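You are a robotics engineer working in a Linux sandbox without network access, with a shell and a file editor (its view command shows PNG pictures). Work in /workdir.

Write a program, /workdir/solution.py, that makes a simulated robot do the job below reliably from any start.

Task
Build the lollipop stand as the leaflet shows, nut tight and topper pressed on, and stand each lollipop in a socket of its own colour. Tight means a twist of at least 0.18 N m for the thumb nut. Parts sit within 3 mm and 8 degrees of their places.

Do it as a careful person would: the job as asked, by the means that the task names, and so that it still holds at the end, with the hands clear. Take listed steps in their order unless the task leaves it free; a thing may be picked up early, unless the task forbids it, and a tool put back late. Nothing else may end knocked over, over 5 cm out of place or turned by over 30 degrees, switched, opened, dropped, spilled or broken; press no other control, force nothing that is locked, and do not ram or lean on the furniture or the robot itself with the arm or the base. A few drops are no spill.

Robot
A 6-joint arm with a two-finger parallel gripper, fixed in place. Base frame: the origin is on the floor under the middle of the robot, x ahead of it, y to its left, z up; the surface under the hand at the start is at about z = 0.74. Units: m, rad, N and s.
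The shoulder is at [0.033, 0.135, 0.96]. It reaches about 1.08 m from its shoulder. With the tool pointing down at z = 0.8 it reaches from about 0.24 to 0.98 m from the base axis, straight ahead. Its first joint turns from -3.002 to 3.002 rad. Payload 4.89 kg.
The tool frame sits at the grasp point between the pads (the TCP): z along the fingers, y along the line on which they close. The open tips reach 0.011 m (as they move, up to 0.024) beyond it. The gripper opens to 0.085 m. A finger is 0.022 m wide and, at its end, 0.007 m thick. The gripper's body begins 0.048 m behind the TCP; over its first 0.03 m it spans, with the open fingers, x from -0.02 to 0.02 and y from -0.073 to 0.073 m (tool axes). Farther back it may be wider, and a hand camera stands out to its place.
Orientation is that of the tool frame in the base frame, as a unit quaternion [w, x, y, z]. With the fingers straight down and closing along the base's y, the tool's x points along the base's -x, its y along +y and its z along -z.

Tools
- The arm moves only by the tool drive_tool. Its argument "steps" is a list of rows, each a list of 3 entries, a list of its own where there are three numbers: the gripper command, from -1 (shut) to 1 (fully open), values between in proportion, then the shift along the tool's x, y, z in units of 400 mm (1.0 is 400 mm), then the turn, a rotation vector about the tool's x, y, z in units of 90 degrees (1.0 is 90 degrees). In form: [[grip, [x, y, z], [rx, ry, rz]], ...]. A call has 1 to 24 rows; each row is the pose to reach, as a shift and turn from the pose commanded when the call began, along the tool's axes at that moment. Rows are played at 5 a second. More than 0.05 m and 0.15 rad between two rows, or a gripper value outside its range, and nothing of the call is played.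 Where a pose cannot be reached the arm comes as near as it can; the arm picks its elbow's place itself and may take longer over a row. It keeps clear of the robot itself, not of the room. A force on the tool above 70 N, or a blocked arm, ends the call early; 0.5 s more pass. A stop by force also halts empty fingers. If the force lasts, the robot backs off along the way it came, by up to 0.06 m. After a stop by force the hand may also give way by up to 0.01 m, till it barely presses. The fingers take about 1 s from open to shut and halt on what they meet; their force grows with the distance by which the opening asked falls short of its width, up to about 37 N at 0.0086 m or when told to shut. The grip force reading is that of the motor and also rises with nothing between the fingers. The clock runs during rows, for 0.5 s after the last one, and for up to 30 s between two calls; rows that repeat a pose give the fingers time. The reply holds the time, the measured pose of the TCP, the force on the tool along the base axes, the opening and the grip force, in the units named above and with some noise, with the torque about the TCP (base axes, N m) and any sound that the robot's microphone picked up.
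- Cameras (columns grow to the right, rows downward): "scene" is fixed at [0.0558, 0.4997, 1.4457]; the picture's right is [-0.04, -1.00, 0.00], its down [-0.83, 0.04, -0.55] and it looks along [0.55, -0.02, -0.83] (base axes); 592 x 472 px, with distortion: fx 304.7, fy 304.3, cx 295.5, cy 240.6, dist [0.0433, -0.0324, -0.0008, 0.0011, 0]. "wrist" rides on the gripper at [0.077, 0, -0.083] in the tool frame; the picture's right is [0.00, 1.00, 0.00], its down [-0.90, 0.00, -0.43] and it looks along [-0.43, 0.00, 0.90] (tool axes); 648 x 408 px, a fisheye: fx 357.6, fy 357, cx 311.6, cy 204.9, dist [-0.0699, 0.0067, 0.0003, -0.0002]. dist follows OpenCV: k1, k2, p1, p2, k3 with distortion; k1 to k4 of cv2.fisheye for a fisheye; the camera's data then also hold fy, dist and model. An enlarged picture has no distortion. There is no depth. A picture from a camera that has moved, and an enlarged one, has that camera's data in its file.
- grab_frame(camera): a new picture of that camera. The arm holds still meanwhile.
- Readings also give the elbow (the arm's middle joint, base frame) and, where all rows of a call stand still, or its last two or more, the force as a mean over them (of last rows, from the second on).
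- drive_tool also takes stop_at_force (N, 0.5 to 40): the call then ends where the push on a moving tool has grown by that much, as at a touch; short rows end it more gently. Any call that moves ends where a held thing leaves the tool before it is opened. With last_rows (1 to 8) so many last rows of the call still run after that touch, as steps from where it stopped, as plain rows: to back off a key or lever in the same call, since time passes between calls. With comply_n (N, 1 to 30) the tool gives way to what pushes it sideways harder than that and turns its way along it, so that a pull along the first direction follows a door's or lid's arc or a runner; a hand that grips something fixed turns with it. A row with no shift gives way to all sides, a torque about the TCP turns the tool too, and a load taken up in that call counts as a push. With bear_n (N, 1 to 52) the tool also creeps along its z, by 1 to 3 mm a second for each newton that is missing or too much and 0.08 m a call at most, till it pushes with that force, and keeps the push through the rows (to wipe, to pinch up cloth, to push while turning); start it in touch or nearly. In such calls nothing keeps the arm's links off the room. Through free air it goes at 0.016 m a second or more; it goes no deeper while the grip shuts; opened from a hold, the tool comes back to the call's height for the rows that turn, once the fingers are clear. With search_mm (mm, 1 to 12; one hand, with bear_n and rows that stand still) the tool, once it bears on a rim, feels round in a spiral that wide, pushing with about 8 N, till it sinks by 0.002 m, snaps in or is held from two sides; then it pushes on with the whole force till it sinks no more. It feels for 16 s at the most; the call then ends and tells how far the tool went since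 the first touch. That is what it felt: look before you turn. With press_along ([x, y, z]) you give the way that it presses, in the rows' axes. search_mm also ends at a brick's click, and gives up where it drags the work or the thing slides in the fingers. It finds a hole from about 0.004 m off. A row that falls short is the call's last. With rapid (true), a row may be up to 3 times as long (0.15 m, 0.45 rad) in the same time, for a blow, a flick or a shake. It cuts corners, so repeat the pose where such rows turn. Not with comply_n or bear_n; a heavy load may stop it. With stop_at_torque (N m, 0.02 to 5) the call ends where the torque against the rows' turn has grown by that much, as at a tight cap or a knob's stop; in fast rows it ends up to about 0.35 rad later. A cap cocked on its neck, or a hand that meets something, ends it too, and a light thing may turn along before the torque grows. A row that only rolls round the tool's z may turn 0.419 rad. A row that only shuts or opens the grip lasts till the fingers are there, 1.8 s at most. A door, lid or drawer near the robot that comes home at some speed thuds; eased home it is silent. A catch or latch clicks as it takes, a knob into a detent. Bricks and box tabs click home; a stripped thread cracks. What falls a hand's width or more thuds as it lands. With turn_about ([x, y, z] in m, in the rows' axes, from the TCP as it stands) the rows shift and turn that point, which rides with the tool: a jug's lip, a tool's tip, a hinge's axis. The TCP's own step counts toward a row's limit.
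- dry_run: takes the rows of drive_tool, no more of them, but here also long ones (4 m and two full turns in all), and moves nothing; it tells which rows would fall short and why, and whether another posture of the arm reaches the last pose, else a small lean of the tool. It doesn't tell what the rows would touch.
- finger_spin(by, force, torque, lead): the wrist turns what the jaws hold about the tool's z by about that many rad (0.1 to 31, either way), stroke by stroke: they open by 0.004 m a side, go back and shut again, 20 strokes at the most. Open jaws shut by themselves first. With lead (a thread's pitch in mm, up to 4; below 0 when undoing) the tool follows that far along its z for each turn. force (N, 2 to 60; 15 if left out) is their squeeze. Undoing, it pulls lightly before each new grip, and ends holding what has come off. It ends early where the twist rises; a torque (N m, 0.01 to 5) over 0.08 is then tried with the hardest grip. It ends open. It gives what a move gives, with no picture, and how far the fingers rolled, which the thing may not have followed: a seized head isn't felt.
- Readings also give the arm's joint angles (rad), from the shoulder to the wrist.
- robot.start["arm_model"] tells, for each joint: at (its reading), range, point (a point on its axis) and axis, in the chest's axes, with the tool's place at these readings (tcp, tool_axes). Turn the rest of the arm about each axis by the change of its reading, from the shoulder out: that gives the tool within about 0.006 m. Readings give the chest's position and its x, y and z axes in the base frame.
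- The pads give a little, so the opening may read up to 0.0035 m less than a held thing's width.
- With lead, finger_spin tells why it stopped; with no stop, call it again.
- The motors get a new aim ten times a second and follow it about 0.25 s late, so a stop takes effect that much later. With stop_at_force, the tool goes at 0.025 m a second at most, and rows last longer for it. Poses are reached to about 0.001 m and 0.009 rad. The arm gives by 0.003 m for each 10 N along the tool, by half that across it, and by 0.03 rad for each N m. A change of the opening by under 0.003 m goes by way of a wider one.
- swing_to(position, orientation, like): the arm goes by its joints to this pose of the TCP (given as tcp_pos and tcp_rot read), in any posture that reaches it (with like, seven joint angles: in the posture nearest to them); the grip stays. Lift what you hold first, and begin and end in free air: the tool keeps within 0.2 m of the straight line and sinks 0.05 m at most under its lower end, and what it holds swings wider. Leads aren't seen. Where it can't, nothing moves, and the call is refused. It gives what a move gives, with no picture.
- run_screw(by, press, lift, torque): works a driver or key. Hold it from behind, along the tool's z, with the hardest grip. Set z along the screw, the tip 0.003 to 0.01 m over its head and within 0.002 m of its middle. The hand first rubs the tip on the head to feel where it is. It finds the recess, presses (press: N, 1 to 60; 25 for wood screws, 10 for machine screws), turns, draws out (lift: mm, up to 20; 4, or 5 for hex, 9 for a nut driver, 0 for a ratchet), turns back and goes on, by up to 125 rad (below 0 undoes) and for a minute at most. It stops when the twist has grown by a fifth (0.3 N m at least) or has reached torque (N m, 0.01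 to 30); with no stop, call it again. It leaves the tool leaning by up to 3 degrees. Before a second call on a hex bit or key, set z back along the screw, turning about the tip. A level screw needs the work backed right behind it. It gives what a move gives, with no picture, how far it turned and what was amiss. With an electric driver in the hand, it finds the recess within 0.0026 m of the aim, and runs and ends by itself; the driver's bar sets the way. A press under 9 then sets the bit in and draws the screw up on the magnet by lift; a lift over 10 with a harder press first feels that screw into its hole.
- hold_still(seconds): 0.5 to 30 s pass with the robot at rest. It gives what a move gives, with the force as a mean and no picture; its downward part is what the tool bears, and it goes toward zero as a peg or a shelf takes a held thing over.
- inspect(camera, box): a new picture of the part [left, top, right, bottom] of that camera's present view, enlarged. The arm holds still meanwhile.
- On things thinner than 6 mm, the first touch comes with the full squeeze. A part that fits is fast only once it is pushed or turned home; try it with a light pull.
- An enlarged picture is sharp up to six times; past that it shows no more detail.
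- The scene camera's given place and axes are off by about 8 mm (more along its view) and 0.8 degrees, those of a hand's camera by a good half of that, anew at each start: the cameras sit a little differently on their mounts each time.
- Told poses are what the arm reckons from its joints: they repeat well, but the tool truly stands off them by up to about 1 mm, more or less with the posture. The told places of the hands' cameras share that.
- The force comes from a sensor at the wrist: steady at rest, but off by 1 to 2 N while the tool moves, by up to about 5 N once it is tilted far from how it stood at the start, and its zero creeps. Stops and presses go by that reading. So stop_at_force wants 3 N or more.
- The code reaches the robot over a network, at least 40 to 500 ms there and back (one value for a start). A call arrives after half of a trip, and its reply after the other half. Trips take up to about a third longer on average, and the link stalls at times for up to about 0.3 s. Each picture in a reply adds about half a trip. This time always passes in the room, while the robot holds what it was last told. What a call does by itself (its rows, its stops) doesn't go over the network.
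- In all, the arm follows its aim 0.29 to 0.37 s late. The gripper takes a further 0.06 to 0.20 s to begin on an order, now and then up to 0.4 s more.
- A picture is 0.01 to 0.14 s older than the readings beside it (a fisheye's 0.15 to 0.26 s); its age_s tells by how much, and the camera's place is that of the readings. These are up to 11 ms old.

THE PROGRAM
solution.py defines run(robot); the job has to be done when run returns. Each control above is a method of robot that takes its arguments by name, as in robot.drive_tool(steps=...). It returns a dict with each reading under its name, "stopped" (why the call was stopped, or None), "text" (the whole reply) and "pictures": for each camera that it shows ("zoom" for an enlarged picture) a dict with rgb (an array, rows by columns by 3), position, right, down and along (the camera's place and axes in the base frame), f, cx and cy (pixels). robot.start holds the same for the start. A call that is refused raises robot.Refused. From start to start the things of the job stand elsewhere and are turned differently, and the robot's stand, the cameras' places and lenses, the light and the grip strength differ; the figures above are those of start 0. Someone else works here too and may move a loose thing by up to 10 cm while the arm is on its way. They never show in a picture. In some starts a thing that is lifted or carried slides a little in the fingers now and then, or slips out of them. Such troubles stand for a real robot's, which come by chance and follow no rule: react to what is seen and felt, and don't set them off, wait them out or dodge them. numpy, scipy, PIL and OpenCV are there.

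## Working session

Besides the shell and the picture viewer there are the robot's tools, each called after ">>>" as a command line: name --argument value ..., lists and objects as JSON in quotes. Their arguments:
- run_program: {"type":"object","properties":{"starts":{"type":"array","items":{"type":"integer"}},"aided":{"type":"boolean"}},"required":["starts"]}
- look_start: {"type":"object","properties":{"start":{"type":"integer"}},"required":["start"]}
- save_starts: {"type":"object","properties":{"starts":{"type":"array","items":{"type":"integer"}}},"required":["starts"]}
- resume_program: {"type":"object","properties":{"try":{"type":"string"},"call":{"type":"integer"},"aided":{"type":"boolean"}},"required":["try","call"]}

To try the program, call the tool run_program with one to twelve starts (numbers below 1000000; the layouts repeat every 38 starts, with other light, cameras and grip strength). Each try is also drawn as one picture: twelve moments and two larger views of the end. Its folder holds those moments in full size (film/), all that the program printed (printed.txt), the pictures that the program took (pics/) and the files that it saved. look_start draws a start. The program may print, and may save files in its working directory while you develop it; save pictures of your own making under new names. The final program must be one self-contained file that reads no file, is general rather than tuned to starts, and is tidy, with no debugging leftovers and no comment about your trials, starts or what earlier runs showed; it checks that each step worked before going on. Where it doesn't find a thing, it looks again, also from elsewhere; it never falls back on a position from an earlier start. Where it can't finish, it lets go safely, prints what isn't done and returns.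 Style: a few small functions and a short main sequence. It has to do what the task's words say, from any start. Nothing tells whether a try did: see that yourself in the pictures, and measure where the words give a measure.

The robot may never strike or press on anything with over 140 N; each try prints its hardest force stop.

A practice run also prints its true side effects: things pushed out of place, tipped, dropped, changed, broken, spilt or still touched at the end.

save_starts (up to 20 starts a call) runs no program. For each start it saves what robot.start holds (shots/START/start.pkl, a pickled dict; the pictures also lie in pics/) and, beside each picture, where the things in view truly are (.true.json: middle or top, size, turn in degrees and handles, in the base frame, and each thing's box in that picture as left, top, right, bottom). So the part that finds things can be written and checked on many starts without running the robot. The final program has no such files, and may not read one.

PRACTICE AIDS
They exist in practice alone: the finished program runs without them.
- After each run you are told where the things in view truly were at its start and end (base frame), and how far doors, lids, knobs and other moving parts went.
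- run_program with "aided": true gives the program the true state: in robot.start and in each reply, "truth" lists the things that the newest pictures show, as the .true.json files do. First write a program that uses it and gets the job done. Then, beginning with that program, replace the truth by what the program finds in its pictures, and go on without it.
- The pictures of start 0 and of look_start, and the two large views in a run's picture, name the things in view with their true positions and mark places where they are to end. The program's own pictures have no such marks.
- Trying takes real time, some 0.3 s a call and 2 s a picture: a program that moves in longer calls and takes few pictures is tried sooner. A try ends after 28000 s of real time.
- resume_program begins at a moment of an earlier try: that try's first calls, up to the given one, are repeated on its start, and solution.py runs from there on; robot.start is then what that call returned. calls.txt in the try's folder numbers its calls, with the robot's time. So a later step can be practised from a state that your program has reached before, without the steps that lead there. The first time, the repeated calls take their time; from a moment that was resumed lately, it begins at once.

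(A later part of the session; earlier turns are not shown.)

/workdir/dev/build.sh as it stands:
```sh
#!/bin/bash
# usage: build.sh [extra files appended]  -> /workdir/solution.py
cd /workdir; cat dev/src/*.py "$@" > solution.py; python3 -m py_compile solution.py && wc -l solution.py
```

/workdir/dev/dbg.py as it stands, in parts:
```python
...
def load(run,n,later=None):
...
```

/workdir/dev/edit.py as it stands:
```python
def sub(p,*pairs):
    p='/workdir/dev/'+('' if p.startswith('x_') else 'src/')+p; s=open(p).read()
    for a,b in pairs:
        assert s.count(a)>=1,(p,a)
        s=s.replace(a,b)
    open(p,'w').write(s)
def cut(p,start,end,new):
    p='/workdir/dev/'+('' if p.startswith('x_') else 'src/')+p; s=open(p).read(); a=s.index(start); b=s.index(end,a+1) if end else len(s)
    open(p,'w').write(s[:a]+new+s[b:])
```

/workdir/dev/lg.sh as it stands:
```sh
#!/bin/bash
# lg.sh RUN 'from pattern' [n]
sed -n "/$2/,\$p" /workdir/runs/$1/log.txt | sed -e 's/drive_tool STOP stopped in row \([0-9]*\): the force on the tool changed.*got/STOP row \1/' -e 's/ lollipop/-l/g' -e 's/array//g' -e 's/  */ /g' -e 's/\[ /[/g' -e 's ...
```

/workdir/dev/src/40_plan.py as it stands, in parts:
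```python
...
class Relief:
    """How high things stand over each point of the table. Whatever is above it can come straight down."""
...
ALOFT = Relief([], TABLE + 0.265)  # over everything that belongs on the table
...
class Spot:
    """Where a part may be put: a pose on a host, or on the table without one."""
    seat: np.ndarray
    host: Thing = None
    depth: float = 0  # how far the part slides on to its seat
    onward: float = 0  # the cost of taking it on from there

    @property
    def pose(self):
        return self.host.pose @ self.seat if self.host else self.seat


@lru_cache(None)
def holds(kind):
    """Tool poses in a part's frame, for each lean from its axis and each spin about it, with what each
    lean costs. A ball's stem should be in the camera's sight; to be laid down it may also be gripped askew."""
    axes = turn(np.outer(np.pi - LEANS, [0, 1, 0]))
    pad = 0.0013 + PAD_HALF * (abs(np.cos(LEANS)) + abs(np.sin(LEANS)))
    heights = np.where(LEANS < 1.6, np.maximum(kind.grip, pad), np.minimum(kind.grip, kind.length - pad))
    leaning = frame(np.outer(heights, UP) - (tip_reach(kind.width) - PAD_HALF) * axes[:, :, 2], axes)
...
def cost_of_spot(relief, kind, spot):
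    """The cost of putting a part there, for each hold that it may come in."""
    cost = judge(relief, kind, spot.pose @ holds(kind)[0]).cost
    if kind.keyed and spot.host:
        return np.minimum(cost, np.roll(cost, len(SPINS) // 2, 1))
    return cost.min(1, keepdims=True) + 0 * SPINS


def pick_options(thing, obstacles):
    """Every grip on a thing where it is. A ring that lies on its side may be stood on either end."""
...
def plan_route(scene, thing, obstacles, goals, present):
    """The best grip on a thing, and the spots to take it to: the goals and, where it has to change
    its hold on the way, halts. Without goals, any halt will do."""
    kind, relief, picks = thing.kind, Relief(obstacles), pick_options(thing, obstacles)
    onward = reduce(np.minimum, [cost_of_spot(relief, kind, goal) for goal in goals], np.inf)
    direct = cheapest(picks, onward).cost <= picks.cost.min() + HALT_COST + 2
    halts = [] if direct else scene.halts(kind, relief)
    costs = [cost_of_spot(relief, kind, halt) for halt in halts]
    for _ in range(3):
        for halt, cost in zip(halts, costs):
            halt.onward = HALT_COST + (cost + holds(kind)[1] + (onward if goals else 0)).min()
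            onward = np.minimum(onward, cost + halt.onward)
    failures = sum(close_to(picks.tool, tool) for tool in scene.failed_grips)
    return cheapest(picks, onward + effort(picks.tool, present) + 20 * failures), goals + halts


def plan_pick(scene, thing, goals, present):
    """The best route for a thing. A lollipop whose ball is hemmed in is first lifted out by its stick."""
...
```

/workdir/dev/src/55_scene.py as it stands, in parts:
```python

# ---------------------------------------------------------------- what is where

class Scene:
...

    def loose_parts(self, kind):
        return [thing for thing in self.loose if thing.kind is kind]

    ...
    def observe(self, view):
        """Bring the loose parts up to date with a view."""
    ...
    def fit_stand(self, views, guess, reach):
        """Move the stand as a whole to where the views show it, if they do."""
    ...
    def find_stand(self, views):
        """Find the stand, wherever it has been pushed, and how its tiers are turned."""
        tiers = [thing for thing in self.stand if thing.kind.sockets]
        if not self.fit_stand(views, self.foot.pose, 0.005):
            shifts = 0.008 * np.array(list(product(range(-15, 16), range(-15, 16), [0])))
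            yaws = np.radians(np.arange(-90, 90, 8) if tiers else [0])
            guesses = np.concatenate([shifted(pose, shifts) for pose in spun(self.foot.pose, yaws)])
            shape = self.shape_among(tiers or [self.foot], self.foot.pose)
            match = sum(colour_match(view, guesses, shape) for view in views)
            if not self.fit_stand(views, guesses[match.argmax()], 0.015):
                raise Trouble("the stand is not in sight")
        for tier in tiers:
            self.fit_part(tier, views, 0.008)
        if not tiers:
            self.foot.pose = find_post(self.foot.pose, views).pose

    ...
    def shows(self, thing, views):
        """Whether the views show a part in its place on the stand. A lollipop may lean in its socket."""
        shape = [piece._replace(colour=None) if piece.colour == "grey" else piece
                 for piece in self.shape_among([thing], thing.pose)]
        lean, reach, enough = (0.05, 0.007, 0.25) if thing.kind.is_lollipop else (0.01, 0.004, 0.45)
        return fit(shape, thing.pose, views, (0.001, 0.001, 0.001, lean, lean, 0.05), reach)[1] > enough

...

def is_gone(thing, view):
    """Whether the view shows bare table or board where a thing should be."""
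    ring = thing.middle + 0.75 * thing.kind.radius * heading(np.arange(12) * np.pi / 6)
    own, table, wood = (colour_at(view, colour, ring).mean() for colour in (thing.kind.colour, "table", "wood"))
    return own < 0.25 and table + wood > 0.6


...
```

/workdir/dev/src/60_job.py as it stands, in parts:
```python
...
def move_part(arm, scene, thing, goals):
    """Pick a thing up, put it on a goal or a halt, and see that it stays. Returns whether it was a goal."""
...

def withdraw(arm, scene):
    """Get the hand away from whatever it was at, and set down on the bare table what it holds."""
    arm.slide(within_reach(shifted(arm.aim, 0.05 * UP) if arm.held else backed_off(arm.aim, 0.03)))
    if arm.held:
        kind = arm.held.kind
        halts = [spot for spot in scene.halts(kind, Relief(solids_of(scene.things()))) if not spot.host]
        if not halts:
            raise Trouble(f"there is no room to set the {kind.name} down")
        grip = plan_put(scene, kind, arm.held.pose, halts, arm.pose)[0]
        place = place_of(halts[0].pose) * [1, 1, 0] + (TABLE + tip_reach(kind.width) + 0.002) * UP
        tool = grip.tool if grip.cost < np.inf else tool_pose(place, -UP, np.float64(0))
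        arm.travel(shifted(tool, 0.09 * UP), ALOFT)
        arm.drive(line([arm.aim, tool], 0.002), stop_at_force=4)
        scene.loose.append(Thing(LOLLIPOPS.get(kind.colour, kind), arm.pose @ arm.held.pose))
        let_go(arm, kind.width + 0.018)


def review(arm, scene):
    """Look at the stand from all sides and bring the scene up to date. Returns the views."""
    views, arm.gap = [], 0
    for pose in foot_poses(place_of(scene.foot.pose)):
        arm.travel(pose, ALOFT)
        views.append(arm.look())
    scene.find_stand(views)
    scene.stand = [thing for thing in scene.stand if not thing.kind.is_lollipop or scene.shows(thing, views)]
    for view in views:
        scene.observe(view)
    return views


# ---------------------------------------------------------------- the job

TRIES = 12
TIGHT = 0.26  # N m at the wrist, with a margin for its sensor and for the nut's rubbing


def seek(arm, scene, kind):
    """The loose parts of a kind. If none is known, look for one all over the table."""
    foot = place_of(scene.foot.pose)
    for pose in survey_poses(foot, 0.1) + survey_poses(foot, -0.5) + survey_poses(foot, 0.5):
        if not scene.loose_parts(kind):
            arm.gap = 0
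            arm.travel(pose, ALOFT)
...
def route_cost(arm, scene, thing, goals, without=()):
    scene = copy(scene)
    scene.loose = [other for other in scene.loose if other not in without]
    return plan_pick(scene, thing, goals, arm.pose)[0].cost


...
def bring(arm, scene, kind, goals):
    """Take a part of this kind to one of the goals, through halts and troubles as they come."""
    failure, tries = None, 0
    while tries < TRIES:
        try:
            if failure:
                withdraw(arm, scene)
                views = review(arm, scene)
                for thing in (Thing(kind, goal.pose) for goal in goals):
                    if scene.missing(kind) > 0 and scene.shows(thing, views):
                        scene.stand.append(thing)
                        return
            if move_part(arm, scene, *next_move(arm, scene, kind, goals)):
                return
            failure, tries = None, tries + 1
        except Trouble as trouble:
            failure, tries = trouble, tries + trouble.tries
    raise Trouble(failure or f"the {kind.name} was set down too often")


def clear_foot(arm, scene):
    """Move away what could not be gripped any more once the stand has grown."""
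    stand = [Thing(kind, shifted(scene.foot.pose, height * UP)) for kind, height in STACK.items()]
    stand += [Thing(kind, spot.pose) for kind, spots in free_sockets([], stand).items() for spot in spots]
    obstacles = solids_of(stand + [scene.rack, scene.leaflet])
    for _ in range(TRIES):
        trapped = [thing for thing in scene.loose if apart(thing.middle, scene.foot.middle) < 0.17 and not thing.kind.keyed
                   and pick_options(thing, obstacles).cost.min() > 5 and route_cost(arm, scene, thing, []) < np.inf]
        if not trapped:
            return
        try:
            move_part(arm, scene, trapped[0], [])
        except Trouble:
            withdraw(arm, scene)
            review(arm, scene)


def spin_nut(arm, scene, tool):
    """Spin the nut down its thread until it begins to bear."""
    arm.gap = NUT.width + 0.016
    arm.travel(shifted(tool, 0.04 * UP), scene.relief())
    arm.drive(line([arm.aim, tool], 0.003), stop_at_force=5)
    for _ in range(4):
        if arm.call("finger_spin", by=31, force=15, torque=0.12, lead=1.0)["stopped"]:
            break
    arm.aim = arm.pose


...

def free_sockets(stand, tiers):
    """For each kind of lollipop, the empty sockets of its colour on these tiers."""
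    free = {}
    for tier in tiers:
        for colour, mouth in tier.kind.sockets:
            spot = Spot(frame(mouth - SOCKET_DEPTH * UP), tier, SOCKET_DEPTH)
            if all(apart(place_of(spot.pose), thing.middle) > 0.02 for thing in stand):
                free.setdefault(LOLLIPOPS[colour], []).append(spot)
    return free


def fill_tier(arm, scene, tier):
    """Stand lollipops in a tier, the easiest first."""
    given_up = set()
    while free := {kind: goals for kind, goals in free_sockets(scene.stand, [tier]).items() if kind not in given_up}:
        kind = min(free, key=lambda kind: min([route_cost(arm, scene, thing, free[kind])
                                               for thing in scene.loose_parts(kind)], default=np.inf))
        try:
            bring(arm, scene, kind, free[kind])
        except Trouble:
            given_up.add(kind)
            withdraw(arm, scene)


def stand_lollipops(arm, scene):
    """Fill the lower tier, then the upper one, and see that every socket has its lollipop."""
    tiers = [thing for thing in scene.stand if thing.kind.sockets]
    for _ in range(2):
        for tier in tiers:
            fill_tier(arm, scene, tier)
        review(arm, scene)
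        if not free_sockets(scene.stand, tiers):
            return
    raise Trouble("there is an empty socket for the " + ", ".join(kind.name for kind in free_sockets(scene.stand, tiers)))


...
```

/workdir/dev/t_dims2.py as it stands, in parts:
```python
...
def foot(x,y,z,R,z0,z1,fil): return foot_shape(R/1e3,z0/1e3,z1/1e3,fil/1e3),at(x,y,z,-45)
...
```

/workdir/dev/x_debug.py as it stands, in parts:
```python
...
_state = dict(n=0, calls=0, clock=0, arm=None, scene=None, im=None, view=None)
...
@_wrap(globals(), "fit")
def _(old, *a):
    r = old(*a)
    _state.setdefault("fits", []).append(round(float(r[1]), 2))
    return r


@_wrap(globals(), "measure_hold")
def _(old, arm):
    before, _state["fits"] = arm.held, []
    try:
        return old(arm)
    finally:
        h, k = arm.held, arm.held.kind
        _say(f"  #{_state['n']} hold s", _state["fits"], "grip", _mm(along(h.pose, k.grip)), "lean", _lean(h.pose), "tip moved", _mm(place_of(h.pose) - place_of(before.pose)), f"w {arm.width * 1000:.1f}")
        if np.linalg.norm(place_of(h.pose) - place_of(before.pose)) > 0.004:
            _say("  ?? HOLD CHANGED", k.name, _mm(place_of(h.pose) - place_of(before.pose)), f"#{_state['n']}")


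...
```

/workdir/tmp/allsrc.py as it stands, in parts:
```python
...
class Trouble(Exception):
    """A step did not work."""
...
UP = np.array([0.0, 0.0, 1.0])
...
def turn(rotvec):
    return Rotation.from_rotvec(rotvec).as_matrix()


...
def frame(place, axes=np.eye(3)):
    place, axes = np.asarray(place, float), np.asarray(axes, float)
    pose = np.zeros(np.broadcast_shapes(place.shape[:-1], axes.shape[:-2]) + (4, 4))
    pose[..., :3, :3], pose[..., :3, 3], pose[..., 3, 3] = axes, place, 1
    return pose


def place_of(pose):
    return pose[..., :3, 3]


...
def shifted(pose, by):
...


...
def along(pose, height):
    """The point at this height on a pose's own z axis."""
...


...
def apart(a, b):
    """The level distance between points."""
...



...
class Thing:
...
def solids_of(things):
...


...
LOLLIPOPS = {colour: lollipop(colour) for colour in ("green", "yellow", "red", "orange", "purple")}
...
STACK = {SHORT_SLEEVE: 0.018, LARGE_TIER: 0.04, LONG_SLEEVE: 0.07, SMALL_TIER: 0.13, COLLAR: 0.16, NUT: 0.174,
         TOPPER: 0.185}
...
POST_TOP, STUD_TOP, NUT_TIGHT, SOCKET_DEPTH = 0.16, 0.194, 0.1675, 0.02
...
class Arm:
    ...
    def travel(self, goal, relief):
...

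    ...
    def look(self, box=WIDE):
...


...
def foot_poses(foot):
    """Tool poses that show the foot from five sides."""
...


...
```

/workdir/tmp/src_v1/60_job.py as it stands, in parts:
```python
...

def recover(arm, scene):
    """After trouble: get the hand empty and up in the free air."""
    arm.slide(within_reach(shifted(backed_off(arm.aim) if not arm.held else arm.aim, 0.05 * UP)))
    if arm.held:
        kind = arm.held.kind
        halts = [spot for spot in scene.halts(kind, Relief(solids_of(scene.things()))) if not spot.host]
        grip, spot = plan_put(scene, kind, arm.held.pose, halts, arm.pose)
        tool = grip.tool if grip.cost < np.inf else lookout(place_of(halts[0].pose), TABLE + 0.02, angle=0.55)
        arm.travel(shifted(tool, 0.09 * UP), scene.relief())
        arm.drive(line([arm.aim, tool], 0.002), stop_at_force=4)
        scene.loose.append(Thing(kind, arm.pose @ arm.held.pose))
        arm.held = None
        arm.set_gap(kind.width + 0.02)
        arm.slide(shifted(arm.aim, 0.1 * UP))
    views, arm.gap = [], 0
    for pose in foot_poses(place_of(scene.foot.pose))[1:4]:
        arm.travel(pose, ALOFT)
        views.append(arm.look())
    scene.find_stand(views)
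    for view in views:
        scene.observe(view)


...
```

View /workdir/tmp/a.png

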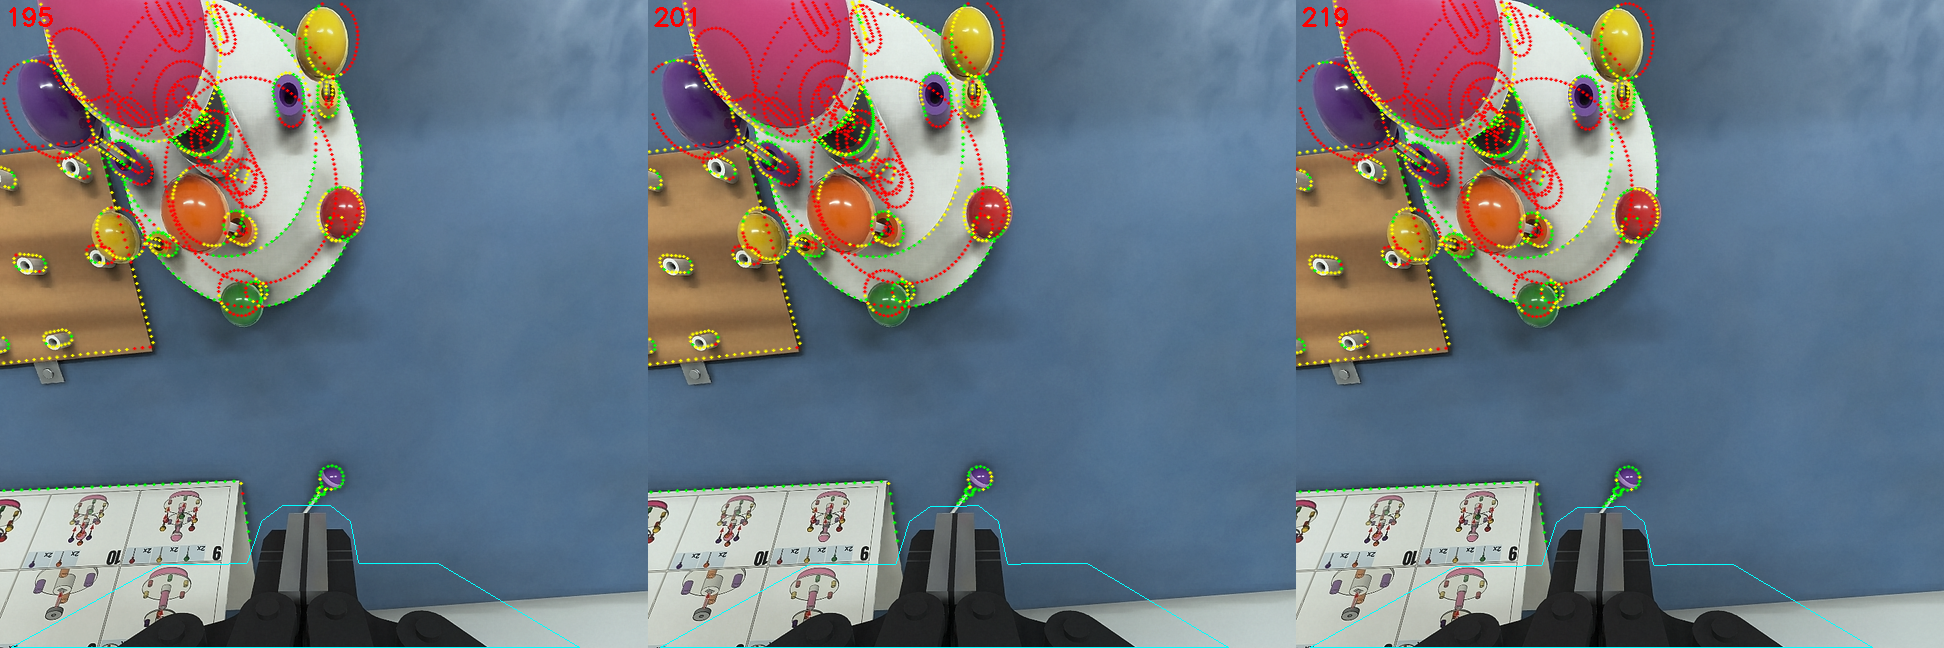

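```bash
cd /workdir/dev; grep -h -B1 'HOLD CHANGED' ../runs/023_start{1,29}/log.txt | grep hold | cut -c1-150; echo; grep -B1 'HOLD CHANGED' ../runs/023_start35/log.txt | grep hold | cut -c1-150; ./lg.sh 023_start35 'PICK thumb' 18
```

```text
[ 354  972.8]   #85 hold s [0.95] grip [-0.8 -0.6 19.2] lean [75.8 -0. ] tip moved [-2.  -0.2  4.2] w 4.0
[ 545 1381.3]   #146 hold s [0.85, 0.85] grip [-1.9  0.1 15.8] lean [39.5  0.5] tip moved [-10.9  -0.3  11. ] w 25.5
[ 548 1390.2]   #147 hold s [0.82, 0.75] grip [-3.5  0.4 16.6] lean [48.3  5.3] tip moved [ 7.   7.1 -8. ] w 25.5
[ 550 1392.8]   #148 hold s [0.92, 0.93] grip [-2.4  0.9 15.7] lean [39.   4.8] tip moved [-8.3 -0.3  8.1] w 25.5
[ 691 1699.1]   #191 hold s [0.76, 0.78] grip [-0.2  0.4 14.6] lean [16.7 -0.4] tip moved [-4.4 -0.1  3. ] w 26.4

[ 457 1109.9]   #113 hold s [0.69, 0.69, 0.76, 0.73, 0.6, 0.62, 0.29, 0.32, 0.79] grip [-0.3  0.1 15.2] lean [48.9  5.1] tip moved [-0.7  6.7  0.1] w 
[ 918 2008.3]   #244 hold s [0.74, 0.77] grip [-1.3  0.1 14. ] lean [49.6  4.3] tip moved [-1.3  5.9 -0.4] w 25.5
[1005 2173.9]   #268 hold s [0.75, 0.74] grip [-0.8  0.2 14.2] lean [55.3  4.8] tip moved [ 4.6  6.3 -6.4] w 25.5
[1010 2181.0]   #269 hold s [0.8, 0.8] grip [-1.1 -0.  14. ] lean [49.7  4.9] tip moved [-5.1 -0.   6.1] w 25.5
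[1178 2519.7]   #317 hold s [0.33, 0.43, 0.44, 0.44, 0.47, 0.76, 0.93] grip [-1.4  0.5 12.6] lean [48.9 10.1] tip moved [-2.3 14.2 -1. ] w 25.2
[1231 2634.8]   #334 hold s [0.8] grip [-0.9 -0.3 23.2] lean [101.5  -0.1] tip moved [-4.4 -0.5 -5.5] w 25.5
[1233 2636.8]   #335 hold s [0.84] grip [ 1.6  0.1 11.8] lean [89.1 -0.1] tip moved [4.2 0.4 6. ] w 25.5
[1288 2744.0]   #350 hold s [0.88, 0.79] grip [-1.1  0.5 15. ] lean [64.6 -5. ] tip moved [ 10.2  -5.9 -16.7] w 25.5
[1629 3438.6]   #449 hold s [0.81, 0.85] grip [-1.8  0.3 14.5] lean [49.6  5.5] tip moved [-1.5  8.2 -0.8] w 25.5
[1961 4094.8]   #549 hold s [0.87, 0.87] grip [-1.2  0.2 15.1] lean [47.9  3.8] tip moved [-2.   5.2  1. ] w 25.5
[2052 4269.5]   #577 hold s [0.83, 0.79] grip [-1.8  0.5 15.2] lean [51.9 -4.3] tip moved [ 2.7 -5.9 -4.6] w 25.5
[2057 4276.7]   #578 hold s [0.89, 0.89] grip [-1.7  0.5 14.8] lean [47.5 -4.3] tip moved [-3.9 -0.   4.3] w 25.5
[124 287] PICK thumb nut [523. 859. 749.] tilt 0 goals 1
[126 292] #40 confirm thumb nut s 0.87 moved [-0.6 -0.4 0.3] tilt 0
[127 295] grasp cost 2.6 gap 48 lean [20. -0.] tool tilt 20
[131 303] #41 hold s [1.0] grip [3.3 -0.4 17. ] lean [19.6 -0.1] tip moved [0.9 0.1 -1.6] w 29.7
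[133 307] #42 hold s [0.98] grip [3.4 -0. 16.7] lean [19.9 -0.1] tip moved [0.2 0.4 -0.3] w 29.7
[133 307] host foot [-0.3 -0.6 0.1] turn [0. -0. -0.] s [0.67, 1.0]
[135 312] drive_tool STOP stopped in row 8 F [-0.3, 0.5, 0.9] z 0.9615 w 0.0297
[135 312] ?? MISSED foot short 20.3 raised 0.0 side [0.8 0.2] thumb nut
[138 315] #43 hold s [0.97] grip [3.8 -0.2 16.3] lean [19.9 0.1] tip moved [0.4 -0.2 -0.4] w 29.7
[138 315] host foot [-0.5 -0.3 0.1] turn [-0. -0. -0.] s [0.69, 1.0]
[140 319] drive_tool STOP stopped in row 8 F [-1.5, 0.1, -0.9] z 0.9603 w 0.0297
[140 319] ?? MISSED foot short 19.3 raised -0.0 side [-0.1 -0.1] thumb nut
[143 322] #44 hold s [1.0] grip [3.9 -0.1 16.2] lean [20. 0.1] tip moved [0.2 0.1 -0.1] w 29.7
[143 322] host foot [-0.1 0.2 -0. ] turn [-0. -0. 0.] s [0.7, 1.0]
[145 328] drive_tool STOP stopped in row 17 F [-0.9, 0.2, 0.4] z 0.9414 w 0.0297
[145 328] lower on foot short 0.5 raised 0.0 side [-0.1 -0.1] thumb nut
[148 332] #45 shows thumb nut True [0.69]
[148 332] #45 left thumb nut at goal
```

```bash
cd /workdir/dev; python3 - <<'EOF'
from edit import *
sub('55_scene.py',("""        tiers = [thing for thing in self.stand if thing.kind.sockets]
        if not self.fit_stand(views, self.foot.pose, 0.005):""","""        tiers = self.tiers
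        for tier in tiers:
            tier.pose = frame(along(self.foot.pose, STACK[tier.kind]), tier.pose[:3, :3])
        if not self.fit_stand(views, self.foot.pose, 0.005):"""),
("""    def loose_parts(self, kind):""","""    @property
    def tiers(self):
        return [thing for thing in self.stand if thing.kind.sockets]

    def stand_before(self, kind):
        \"\"\"The stand as it may be by the time that a part of this kind has its turn.\"\"\"
        stand = [Thing(part, shifted(self.foot.pose, height * UP)) for part, height in STACK.items()
                 if height < STACK.get(kind, 1)]
        sockets = free_sockets([], stand) if kind.is_lollipop else {}
        return stand + [Thing(lollipop, spot.pose) for lollipop, spots in sockets.items() for spot in spots]

    def loose_parts(self, kind):"""),
("""def is_gone(thing, view):""","""def free_sockets(stand, tiers):
    \"\"\"For each kind of lollipop, the empty sockets of its colour on these tiers.\"\"\"
    free = {}
    for tier in tiers:
        for colour, mouth in tier.kind.sockets:
            spot = Spot(frame(mouth - SOCKET_DEPTH * UP), tier, SOCKET_DEPTH)
            if all(apart(place_of(spot.pose), thing.middle) > 0.02 for thing in stand):
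                free.setdefault(LOLLIPOPS[colour], []).append(spot)
    return free


def is_gone(thing, view):"""))
cut('60_job.py','def free_sockets','def fill_tier','')
sub('40_plan.py',("""    halts = [] if direct else scene.halts(kind, relief)
    costs = [cost_of_spot(relief, kind, halt) for halt in halts]
""","""    later = relief if goals else Relief(obstacles + solids_of(scene.stand_before(kind)))
    halts = [] if direct else scene.halts(kind, later)
    costs = [cost_of_spot(later, kind, halt) for halt in halts]
"""))
cut('60_job.py','def clear_foot','def spin_nut','''def is_trapped(scene, thing):
    """Whether the stand, as it grows, would make a loose thing hard or impossible to grip."""
    fixtures = [scene.rack, scene.leaflet, scene.foot]
    now, later = (pick_options(thing, solids_of(fixtures + more)).cost.min() for more in ([], scene.stand_before(thing.kind)))
    return later > now + 5


def make_room(arm, scene):
    """Move away what lies close by the foot or behind it, while it can still be reached."""
    for _ in range(TRIES):
        trapped = [thing for thing in scene.loose if is_trapped(scene, thing) and route_cost(arm, scene, thing, []) < np.inf]
        if not trapped:
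            return
        try:
            move_part(arm, scene, trapped[0], [])
        except Trouble:
            recover(arm, scene)


''')
sub('60_job.py',("clear_foot(arm, scene)","make_room(arm, scene)"),
("""                withdraw(arm, scene)
                views = review(arm, scene)
""","""                views = recover(arm, scene)
"""),
("""            given_up.add(kind)
            withdraw(arm, scene)
""","""            given_up.add(kind)
            recover(arm, scene)
"""),
("""    tiers = [thing for thing in scene.stand if thing.kind.sockets]
    for _ in range(2):
        for tier in tiers:
            fill_tier(arm, scene, tier)
        review(arm, scene)
        if not free_sockets(scene.stand, tiers):
            return
    raise Trouble("there is an empty socket for the " + ", ".join(kind.name for kind in free_sockets(scene.stand, tiers)))
""","""    for _ in range(2):
        for tier in scene.tiers:
            fill_tier(arm, scene, tier)
        recover(arm, scene)
        if not free_sockets(scene.stand, scene.tiers):
            return
    raise Trouble("not every socket has its lollipop")
"""),
("""        views = review(arm, scene)
        guesses""","""        views = recover(arm, scene)
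        guesses"""))
cut('60_job.py','def review','# ------------','''def review(arm, scene):
    """Look at the stand from all sides and bring the scene up to date. Returns the views."""
    views, arm.gap = [], 0
    for pose in foot_poses(place_of(scene.foot.pose)):
        arm.travel(pose, ALOFT)
        views.append(arm.look())
    scene.find_stand(views)
    scene.stand = [thing for thing in scene.stand if not thing.kind.is_lollipop or scene.shows(thing, views)]
    for view in views:
        scene.observe(view)
    return views


def take_stock(arm, scene):
    """Withdraw and review, again if that meets with trouble itself."""
    for _ in range(3):
        try:
            withdraw(arm, scene)
            return review(arm, scene)
        except Trouble as trouble:
            failure = trouble
    raise failure


''')
sub('60_job.py',("recover(arm, scene)","take_stock(arm, scene)"))
EOF
cat > t_trap.py <<'EOF'
from dbg import *
import time
for run in sys.argv[1:]:
    arm,sc,v=load(run,14); t0=time.time(); out=[]
    for thing in sc.loose:
        fixtures = [scene.rack, scene.leaflet, scene.foot] if 0 else [sc.rack,sc.leaflet,sc.foot]
        now, later = (pick_options(thing, solids_of(fixtures + more)).cost.min() for more in ([], sc.stand_before(thing.kind)))
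        if later>now+1: 
            g,sp=plan_pick(sc,thing,[],arm.pose)
            out.append((thing.kind.name,round(float(apart(thing.middle,sc.foot.middle)),2),round(float(now),1),round(float(later),1),round(float(g.cost),1)))
    print(run,round(time.time()-t0,1),out)
EOF
python3 t_trap.py 023_start{1,2,6,29,35} 015_start{0,5}
```

```text
023_start1 3.1 [('yellow lollipop', 0.24, 0.1, 1.1, 8.5), ('purple lollipop', 0.12, 0.3, 5.4, 9.6), ('purple lollipop', 0.16, 0.2, 1.8, 9.3)]
023_start2 2.0 [('orange lollipop', 0.17, 0.1, 1.8, 9.0), ('purple lollipop', 0.23, 0.1, 1.2, 8.7)]
023_start6 1.7 [('red lollipop', 0.17, 0.2, 2.6, 9.2)]
023_start29 2.7 [('green lollipop', 0.18, 0.3, 3.8, 9.1), ('orange lollipop', 0.16, 0.3, 1.3, 9.6), ('purple lollipop', 0.27, 3.4, inf, 13.0)]
023_start35 1.5 [('purple lollipop', 0.21, 0.2, 2.8, 8.6)]
015_start0 3.6 [('green lollipop', 0.17, 0.1, 1.6, 8.7), ('orange lollipop', 0.14, 0.1, inf, 17.1), ('purple lollipop', 0.13, 0.0, 3.3, 9.1), ('yellow lollipop', 0.23, 0.4, inf, 8.6)]
015_start5 1.7 [('purple lollipop', 0.13, 0.1, 3.6, 8.9)]
```

```bash
cd /workdir; dev/build.sh dev/x_debug.py; python3 -m pyflakes solution.py 2>/dev/null | head
```

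```text
1914 solution.py
```

>>> run_program --starts '[29,35,7,8,10]'

```text
start 29: the program ran to its end; ended at 542 s after 153 calls; force stops 0; side effects: none; picture: runs/025_start29/film.png
truly, at the start (base frame, m): stand foot middle [0.548, 0.5, 0.837], turned -72.0 degrees; large tier middle [0.371, 0.618, 0.755], turned -43.0 degrees; small tier middle [0.485, 0.825, 0.755], turned -116.0 degrees; short sleeve middle [0.182, 0.896, 0.751], turned 146.0 degrees; long sleeve middle [0.346, 0.785, 0.77], turned -75.0 degrees; collar middle [0.279, 0.891, 0.749], turned 62.0 degrees; lollipop middle [0.647, 0.176, 0.748], turned 20.0 degrees; lollipop middle [0.95, 0.353, 0.748], turned -40.0 degrees; lollipop middle [0.682, 0.568, 0.748], turned 103.0 degrees; lollipop middle [0.685, 0.223, 0.748], turned 47.0 degrees; lollipop middle [0.873, 0.343, 0.748], turned 135.0 degrees; lollipop middle [0.667, 0.326, 0.753], turned 81.0 degrees; lollipop middle [0.759, 0.499, 0.752], turned 94.0 degrees; lollipop middle [0.473, 0.394, 0.748], turned -24.0 degrees; lollipop middle [0.738, 0.726, 0.748], turned -80.0 degrees; lollipop middle [0.855, 0.435, 0.748], turned -153.0 degrees
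truly, at the end (base frame, m): stand foot middle [0.547, 0.5, 0.837], turned -72.0 degrees; large tier middle [0.547, 0.5, 0.795], turned -77.0 degrees; small tier middle [0.547, 0.5, 0.885], turned -78.0 degrees; collar middle [0.548, 0.5, 0.904], turned 24.0 degrees; lollipop middle [0.647, 0.176, 0.748], turned 20.0 degrees; lollipop middle [0.682, 0.568, 0.748], turned 103.0 degrees; lollipop middle [0.685, 0.223, 0.748], turned 47.0 degrees; lollipop middle [0.667, 0.326, 0.753], turned 81.0 degrees; lollipop middle [0.759, 0.499, 0.752], turned 94.0 degrees; lollipop middle [0.473, 0.394, 0.748], turned -24.0 degrees; lollipop middle [0.308, 0.464, 0.748], turned -117.0 degrees; lollipop middle [0.855, 0.435, 0.748], turned -153.0 degrees; thumb nut middle [0.547, 0.5, 0.915], turned 179.0 degrees; ball topper middle [0.606, 0.722, 0.778], turned -179.0 degrees
CRASH

start 35: the program ran to its end; ended at 464 s after 127 calls; force stops 0; side effects: none; picture: runs/025_start35/film.png
truly, at the start (base frame, m): stand foot middle [0.445, 0.339, 0.837], turned 149.0 degrees; large tier middle [0.236, 0.485, 0.755], turned -91.0 degrees; small tier middle [0.723, 0.671, 0.755], turned 39.0 degrees; short sleeve middle [0.192, 0.738, 0.755], turned 98.0 degrees; long sleeve middle [0.378, 0.788, 0.753], turned 48.0 degrees; collar middle [0.511, 0.654, 0.744], turned -21.0 degrees; lollipop middle [0.918, 0.244, 0.748], turned -114.0 degrees; lollipop middle [0.653, 0.501, 0.748], turned 17.0 degrees; lollipop middle [0.681, 0.346, 0.756], turned -22.0 degrees; lollipop middle [0.817, 0.39, 0.748], turned 94.0 degrees; lollipop middle [0.616, 0.591, 0.748], turned -22.0 degrees; lollipop middle [0.878, 0.141, 0.748], turned -69.0 degrees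; lollipop middle [0.801, 0.298, 0.756], turned -133.0 degrees; lollipop middle [0.623, 0.138, 0.748], turned 99.0 degrees; lollipop middle [0.448, 0.545, 0.748], turned -91.0 degrees; lollipop middle [0.729, 0.265, 0.756], turned 9.0 degrees
truly, at the end (base frame, m): stand foot middle [0.445, 0.34, 0.837], turned 149.0 degrees; large tier middle [0.446, 0.34, 0.795], turned 145.0 degrees; small tier middle [0.445, 0.34, 0.885], turned -35.0 degrees; long sleeve middle [0.444, 0.34, 0.84], turned -29.0 degrees; collar middle [0.445, 0.34, 0.904], turned -46.0 degrees; lollipop middle [0.918, 0.244, 0.748], turned -114.0 degrees; lollipop middle [0.653, 0.501, 0.748], turned 17.0 degrees; lollipop middle [0.681, 0.346, 0.756], turned -22.0 degrees; lollipop middle [0.817, 0.39, 0.748], turned 94.0 degrees; lollipop middle [0.616, 0.591, 0.748], turned -22.0 degrees; lollipop middle [0.878, 0.141, 0.748], turned -69.0 degrees; lollipop middle [0.801, 0.298, 0.756], turned -133.0 degrees; lollipop middle [0.623, 0.138, 0.748], turned 99.0 degrees; lollipop middle [0.448, 0.545, 0.748], turned -91.0 degrees; lollipop middle [0.729, 0.265, 0.756], turned 9.0 degrees; thumb nut middle [0.445, 0.34, 0.915], turned 78.0 degrees
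CRASH

start 7: the program ran to its end; ended at 771 s after 281 calls; force stops 0; side effects: none; picture: runs/025_start7/film.png
truly, at the start (base frame, m): stand foot middle [0.293, 0.443, 0.837], turned 154.0 degrees; large tier middle [0.063, 0.547, 0.755], turned -21.0 degrees; small tier middle [0.504, 0.698, 0.755], turned -65.0 degrees; short sleeve middle [0.154, 0.743, 0.751], turned 127.0 degrees; long sleeve middle [0.429, 0.546, 0.77], turned -140.0 degrees; collar middle [0.109, 0.977, 0.744], turned 116.0 degrees; lollipop middle [0.399, 0.334, 0.748], turned 7.0 degrees; lollipop middle [0.435, 0.247, 0.748], turned 134.0 degrees; lollipop middle [0.769, 0.29, 0.748], turned 171.0 degrees; lollipop middle [0.56, 0.541, 0.748], turned -50.0 degrees; lollipop middle [0.376, 0.146, 0.748], turned -55.0 degrees; lollipop middle [0.663, 0.369, 0.752], turned 135.0 degrees; lollipop middle [0.513, 0.362, 0.756], turned 7.0 degrees; lollipop middle [0.575, 0.296, 0.756], turned 111.0 degrees; lollipop middle [0.476, 0.576, 0.748], turned -137.0 degrees; lollipop middle [0.547, 0.438, 0.753], turned -29.0 degrees
truly, at the end (base frame, m): stand foot middle [0.318, 0.488, 0.837], turned 167.0 degrees; large tier middle [0.319, 0.487, 0.795], turned -13.0 degrees; small tier middle [0.318, 0.487, 0.885], turned -15.0 degrees; long sleeve middle [0.318, 0.487, 0.84], turned -127.0 degrees; collar middle [0.318, 0.488, 0.904], turned 109.0 degrees; lollipop middle [0.399, 0.334, 0.748], turned 7.0 degrees; lollipop middle [0.435, 0.247, 0.748], turned 134.0 degrees; lollipop middle [0.769, 0.29, 0.748], turned 171.0 degrees; lollipop middle [0.56, 0.541, 0.748], turned -50.0 degrees; lollipop middle [0.376, 0.146, 0.748], turned -55.0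 degrees; lollipop middle [0.663, 0.369, 0.752], turned 135.0 degrees; lollipop middle [0.513, 0.362, 0.756], turned 7.0 degrees; lollipop middle [0.575, 0.296, 0.756], turned 111.0 degrees; lollipop middle [0.476, 0.576, 0.748], turned -137.0 degrees; lollipop middle [0.547, 0.438, 0.753], turned -29.0 degrees; thumb nut middle [0.318, 0.488, 0.915], turned -112.0 degrees
CRASH

start 8: the program ran to its end; ended at 492 s after 157 calls; force stops 0; side effects: none; picture: runs/025_start8/film.png
truly, at the start (base frame, m): stand foot middle [0.665, -0.159, 0.837], turned 174.0 degrees; large tier middle [0.526, 0.062, 0.755], turned 149.0 degrees; small tier middle [0.836, 0.022, 0.755], turned 137.0 degrees; short sleeve middle [0.742, 0.136, 0.751], turned -97.0 degrees; long sleeve middle [0.424, 0.224, 0.77], turned 118.0 degrees; collar middle [0.79, 0.322, 0.744], turned 47.0 degrees; lollipop middle [0.792, -0.339, 0.748], turned -93.0 degrees; lollipop middle [0.579, -0.36, 0.756], turned 36.0 degrees; lollipop middle [0.668, -0.514, 0.753], turned 122.0 degrees; lollipop middle [0.76, -0.568, 0.748], turned 141.0 degrees; lollipop middle [0.691, -0.276, 0.748], turned 99.0 degrees; lollipop middle [0.441, -0.386, 0.748], turned 145.0 degrees; lollipop middle [0.47, -0.257, 0.748], turned 111.0 degrees; lollipop middle [0.686, -0.619, 0.748], turned 168.0 degrees; lollipop middle [0.754, -0.39, 0.75], turned 110.0 degrees; lollipop middle [0.522, -0.187, 0.748], turned -149.0 degrees
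truly, at the end (base frame, m): stand foot middle [0.665, -0.159, 0.837], turned 174.0 degrees; large tier middle [0.665, -0.159, 0.795], turned 169.0 degrees; small tier middle [0.665, -0.159, 0.885], turned 169.0 degrees; long sleeve middle [0.664, -0.159, 0.84], turned 142.0 degrees; collar middle [0.665, -0.159, 0.904], turned 6.0 degrees; lollipop middle [0.792, -0.339, 0.748], turned -93.0 degrees; lollipop middle [0.579, -0.36, 0.756], turned 36.0 degrees; lollipop middle [0.668, -0.514, 0.753], turned 122.0 degrees; lollipop middle [0.76, -0.568, 0.748], turned 141.0 degrees; lollipop middle [0.679, 0.066, 0.748], turned 98.0 degrees; lollipop middle [0.441, -0.386, 0.748], turned 145.0 degrees; lollipop middle [0.47, -0.257, 0.748], turned 111.0 degrees; lollipop middle [0.686, -0.619, 0.748], turned 168.0 degrees; lollipop middle [0.754, -0.39, 0.75], turned 110.0 degrees; lollipop middle [0.522, -0.187, 0.748], turned -149.0 degrees; thumb nut middle [0.665, -0.159, 0.915], turned -125.0 degrees
CRASH

start 10: the program ran to its end; ended at 768 s after 321 calls; force stops 0; side effects: none; picture: runs/025_start10/film.png
truly, at the start (base frame, m): stand foot middle [0.415, 0.474, 0.837], turned -140.0 degrees; large tier middle [0.284, 0.652, 0.755], turned -42.0 degrees; small tier middle [0.458, 0.78, 0.755], turned -36.0 degrees; short sleeve middle [0.107, 0.457, 0.751], turned -97.0 degrees; long sleeve middle [0.234, 0.93, 0.77], turned 176.0 degrees; collar middle [0.525, 0.923, 0.744], turned -179.0 degrees; lollipop middle [0.564, 0.316, 0.752], turned -40.0 degrees; lollipop middle [0.832, 0.188, 0.748], turned 133.0 degrees; lollipop middle [0.538, 0.353, 0.752], turned -89.0 degrees; lollipop middle [0.637, 0.222, 0.754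], turned 69.0 degrees; lollipop middle [0.426, 0.243, 0.748], turned 113.0 degrees; lollipop middle [0.553, 0.116, 0.748], turned -87.0 degrees; lollipop middle [0.658, 0.391, 0.755], turned -93.0 degrees; lollipop middle [0.553, 0.602, 0.748], turned -132.0 degrees; lollipop middle [0.611, 0.474, 0.748], turned 141.0 degrees; lollipop middle [0.829, 0.338, 0.748], turned 96.0 degrees
truly, at the end (base frame, m): stand foot middle [0.415, 0.474, 0.837], turned -140.0 degrees; large tier middle [0.416, 0.474, 0.795], turned -138.0 degrees; small tier middle [0.415, 0.474, 0.885], turned -139.0 degrees; long sleeve middle [0.415, 0.475, 0.84], turned 178.0 degrees; collar middle [0.525, 0.923, 0.744], turned -179.0 degrees; lollipop middle [0.564, 0.316, 0.752], turned -40.0 degrees; lollipop middle [0.832, 0.188, 0.748], turned 133.0 degrees; lollipop middle [0.538, 0.353, 0.752], turned -89.0 degrees; lollipop middle [0.637, 0.222, 0.754], turned 69.0 degrees; lollipop middle [0.426, 0.243, 0.748], turned 113.0 degrees; lollipop middle [0.553, 0.116, 0.748], turned -87.0 degrees; lollipop middle [0.658, 0.391, 0.755], turned -93.0 degrees; lollipop middle [0.553, 0.602, 0.748], turned -132.0 degrees; lollipop middle [0.611, 0.474, 0.748], turned 141.0 degrees; lollipop middle [0.829, 0.338, 0.748], turned 96.0 degrees; thumb nut middle [0.549, 0.708, 0.747], turned -180.0 degrees
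Not done: the collar is not where it was. Still to place: collar, thumb nut, topper, green lollipop, yellow lollipop, red lollipop, orange lollipop, purple lollipop
```

```bash
cd /workdir; cat > dev/sum.sh <<'EOF'
#!/bin/bash
for d in /workdir/runs/$1_*; do echo "== $(basename $d) $(grep END $d/log.txt | cut -c1-70)"; grep -E '!!|\?\?|Error' $d/log.txt | sed -e 's/ lollipop/-l/g' -e 's/  */ /g' -e 's/\[ /[/g' -e 's/\.[0-9]\] /] /' -e 's/ raised.*\]//' -e 's/TROUBLE the //' | cut -c1-100 | head -${2:-14}; grep -E 'twist (True|False)' $d/log.txt | sed -e 's/.*twist/ twist/' -e 's/0\.//g' -e 's/,//g' | awk '{printf " %s %s n=%d ...", $1,$2,NF-2; for(i=NF-9;i<=NF;i++) printf " %s",$i; print ""}'; done
EOF
chmod +x dev/sum.sh; dev/sum.sh 025
```

```text
== 025_start10 [ 321  767.8] END real 749s cpu 59s pictures 111
[53 143] ?? MISSED foot short 115.5 large tier
[59 156] ?? MISSED foot short 115.1 large tier
[65 168] ?? MISSED foot short 115.1 large tier
[71 180] ?? MISSED foot short 115.1 large tier
[77 193] ?? MISSED foot short 115.8 large tier
[83 205] ?? MISSED foot short 115.5 large tier
[89 217] ?? MISSED foot short 115.9 large tier
[95 230] ?? MISSED foot short 116.1 large tier
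[98 233] !! large tier does not go into its place
[166 402] !! collar is not where it was
[179 434] !! collar is not where it was
[193 467] !! collar is not where it was
[207 500] !! collar is not where it was
[221 533] !! collar is not where it was
== 025_start29 [ 153  541.4] END real 607s cpu 35s pictures 46
[61 162] !! large tier is not where it was
TypeError: _() takes 2 positional arguments but 3 were given
== 025_start35 [ 127  463.9] END real 564s cpu 31s pictures 37
TypeError: _() takes 2 positional arguments but 3 were given
== 025_start7 [ 281  770.6] END real 816s cpu 62s pictures 103
[99 223] ?? MISSED foot short 11.8 collar
[100 225] !! collar slipped out of the fingers
[101 225] !! TROUBLE stopped in row 1: the held thing left the tool; the commanded pose is now the m
[114 254] !! collar is not where it was
[128 283] !! collar is not where it was
[142 312] !! collar is not where it was
[156 341] !! collar is not where it was
[170 370] !! collar is not where it was
[184 400] !! thumb nut is not where it was
[198 433] !! thumb nut is not where it was
[213 466] !! thumb nut is not where it was
[228 500] !! thumb nut is not where it was
[243 533] !! thumb nut is not where it was
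TypeError: _() takes 2 positional arguments but 3 were given
== 025_start8 [ 157  492.4] END real 561s cpu 34s pictures 48
[64 142] !! large tier slipped out of the fingers
[84 180] ?? HOLD CHANGED large tier [4.8 0.1 5.1] #30
TypeError: _() takes 2 positional arguments but 3 were given
```

```bash
cd /workdir/dev; python3 - <<'EOF'
from edit import *
sub('x_debug.py',("""def _(old, arm):
    _state["twists"] = []
    r = old(arm)""","""def _(old, *a):
    _state["twists"] = []
    r = old(*a)"""))
EOF
head -2 ../runs/025_start10/log.txt | tail -1 | cut -c1-250; ./lg.sh 025_start10 'PICK large' 14;  ./lg.sh 025_start10 'does not go into' 12; ./lg.sh 025_start10 'PICK collar' 14
```

```text
[  25   51.4] scene: foot [415.7 474.5 741.4] yaw 46.5 0.5 fixtures [0.77, 0.59, 0.51] loose 15 [] fix [-3.3  1.  -4.6] [-0.2  0.3 -0.1]
[41 112] PICK large tier [284. 654. 747.] tilt 0 goals 1
[43 118] #17 confirm large tier s 0.84 moved [-0.1 -3.5 0.1] tilt 0
[44 120] grasp cost 2.5 gap 50 lean [40. 0.] tool tilt 40
[48 129] #18 hold s [0.8] grip [1. 0.3 13.4] lean [39.9 -0.1] tip moved [-0.1 0.2 0.2] w 31.9
[50 134] #19 hold s [0.81] grip [1.1 -0.6 13.1] lean [40. -0.3] tip moved [0.1 -1. -0.3] w 31.9
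[50 134] host foot [-0.3 1.6 -0.2] turn [0. 0. 0.1] s [0.9, 1.0]
[53 143] drive_tool STOP stopped in row 5 F [-1.4, 1.0, 0.3] z 0.9286 w 0.0319 
[53 143] ?? MISSED foot short 115.5 raised 0.0 side [-0.5 -0.3] large tier
[56 146] #20 hold s [0.76] grip [1.1 -0.4 13.5] lean [40.1 -0.3] tip moved [0. 0.2 0.4] w 31.9
[56 146] host foot [0.3 -0.1 -0.2] turn [0. 0. -0.1] s [0.92, 1.0]
[59 156] drive_tool STOP stopped in row 5 F [-1.6, 1.2, 0.5] z 0.9284 w 0.0319 
[59 156] ?? MISSED foot short 115.1 raised 0.0 side [-0.3 -0.4] large tier
[62 159] #21 hold s [0.76] grip [0.9 -0.7 13.6] lean [40.1 -0.3] tip moved [-0.2 -0.3 0.1] w 31.9
[62 159] host foot [-0. -0.2 -0. ] turn [0. 0. 0.1] s [0.91, 1.0]
[98 233] !! TROUBLE the large tier does not go into its place
[103 253] drive_tool STOP stopped in row 6 F [-2.3, 0.6, -0.3] z 0.7731 w 0.0319 
[116 281] #32 find_stand [0.93, 0.66, 0.55, 0.44] [(([1.2, -0.1, -0. ]), -5.7)]
[116 281] #32 observe: gone [] new [('small tier', ([459., 783., 745.]), 0.89)]
[116 281] PICK large tier [110. 542. 747.] tilt 0 goals 1
[118 287] #33 confirm large tier s 0.91 moved [-0.1 1.2 -0.6] tilt 0
[119 290] grasp cost 2.8 gap 50 lean [40. 0.] tool tilt 40
[123 298] #34 hold s [0.76] grip [0.9 -0.2 13. ] lean [39.7 -0. ] tip moved [0.2 0.3 0.2] w 31.9
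[125 302] #35 hold s [0.78] grip [0.6 -0.4 13.1] lean [39.7 -0.1] tip moved [-0.3 -0.3 0.1] w 31.9
[125 302] host foot [-0.3 0.5 -0.4] turn [0. 0. -0.3] s [0.91, 1.0]
[129 317] lower on foot short -0.1 raised 0.0 side [0.2 0.3] large tier
[132 321] #36 shows large tier True [0.9]
```

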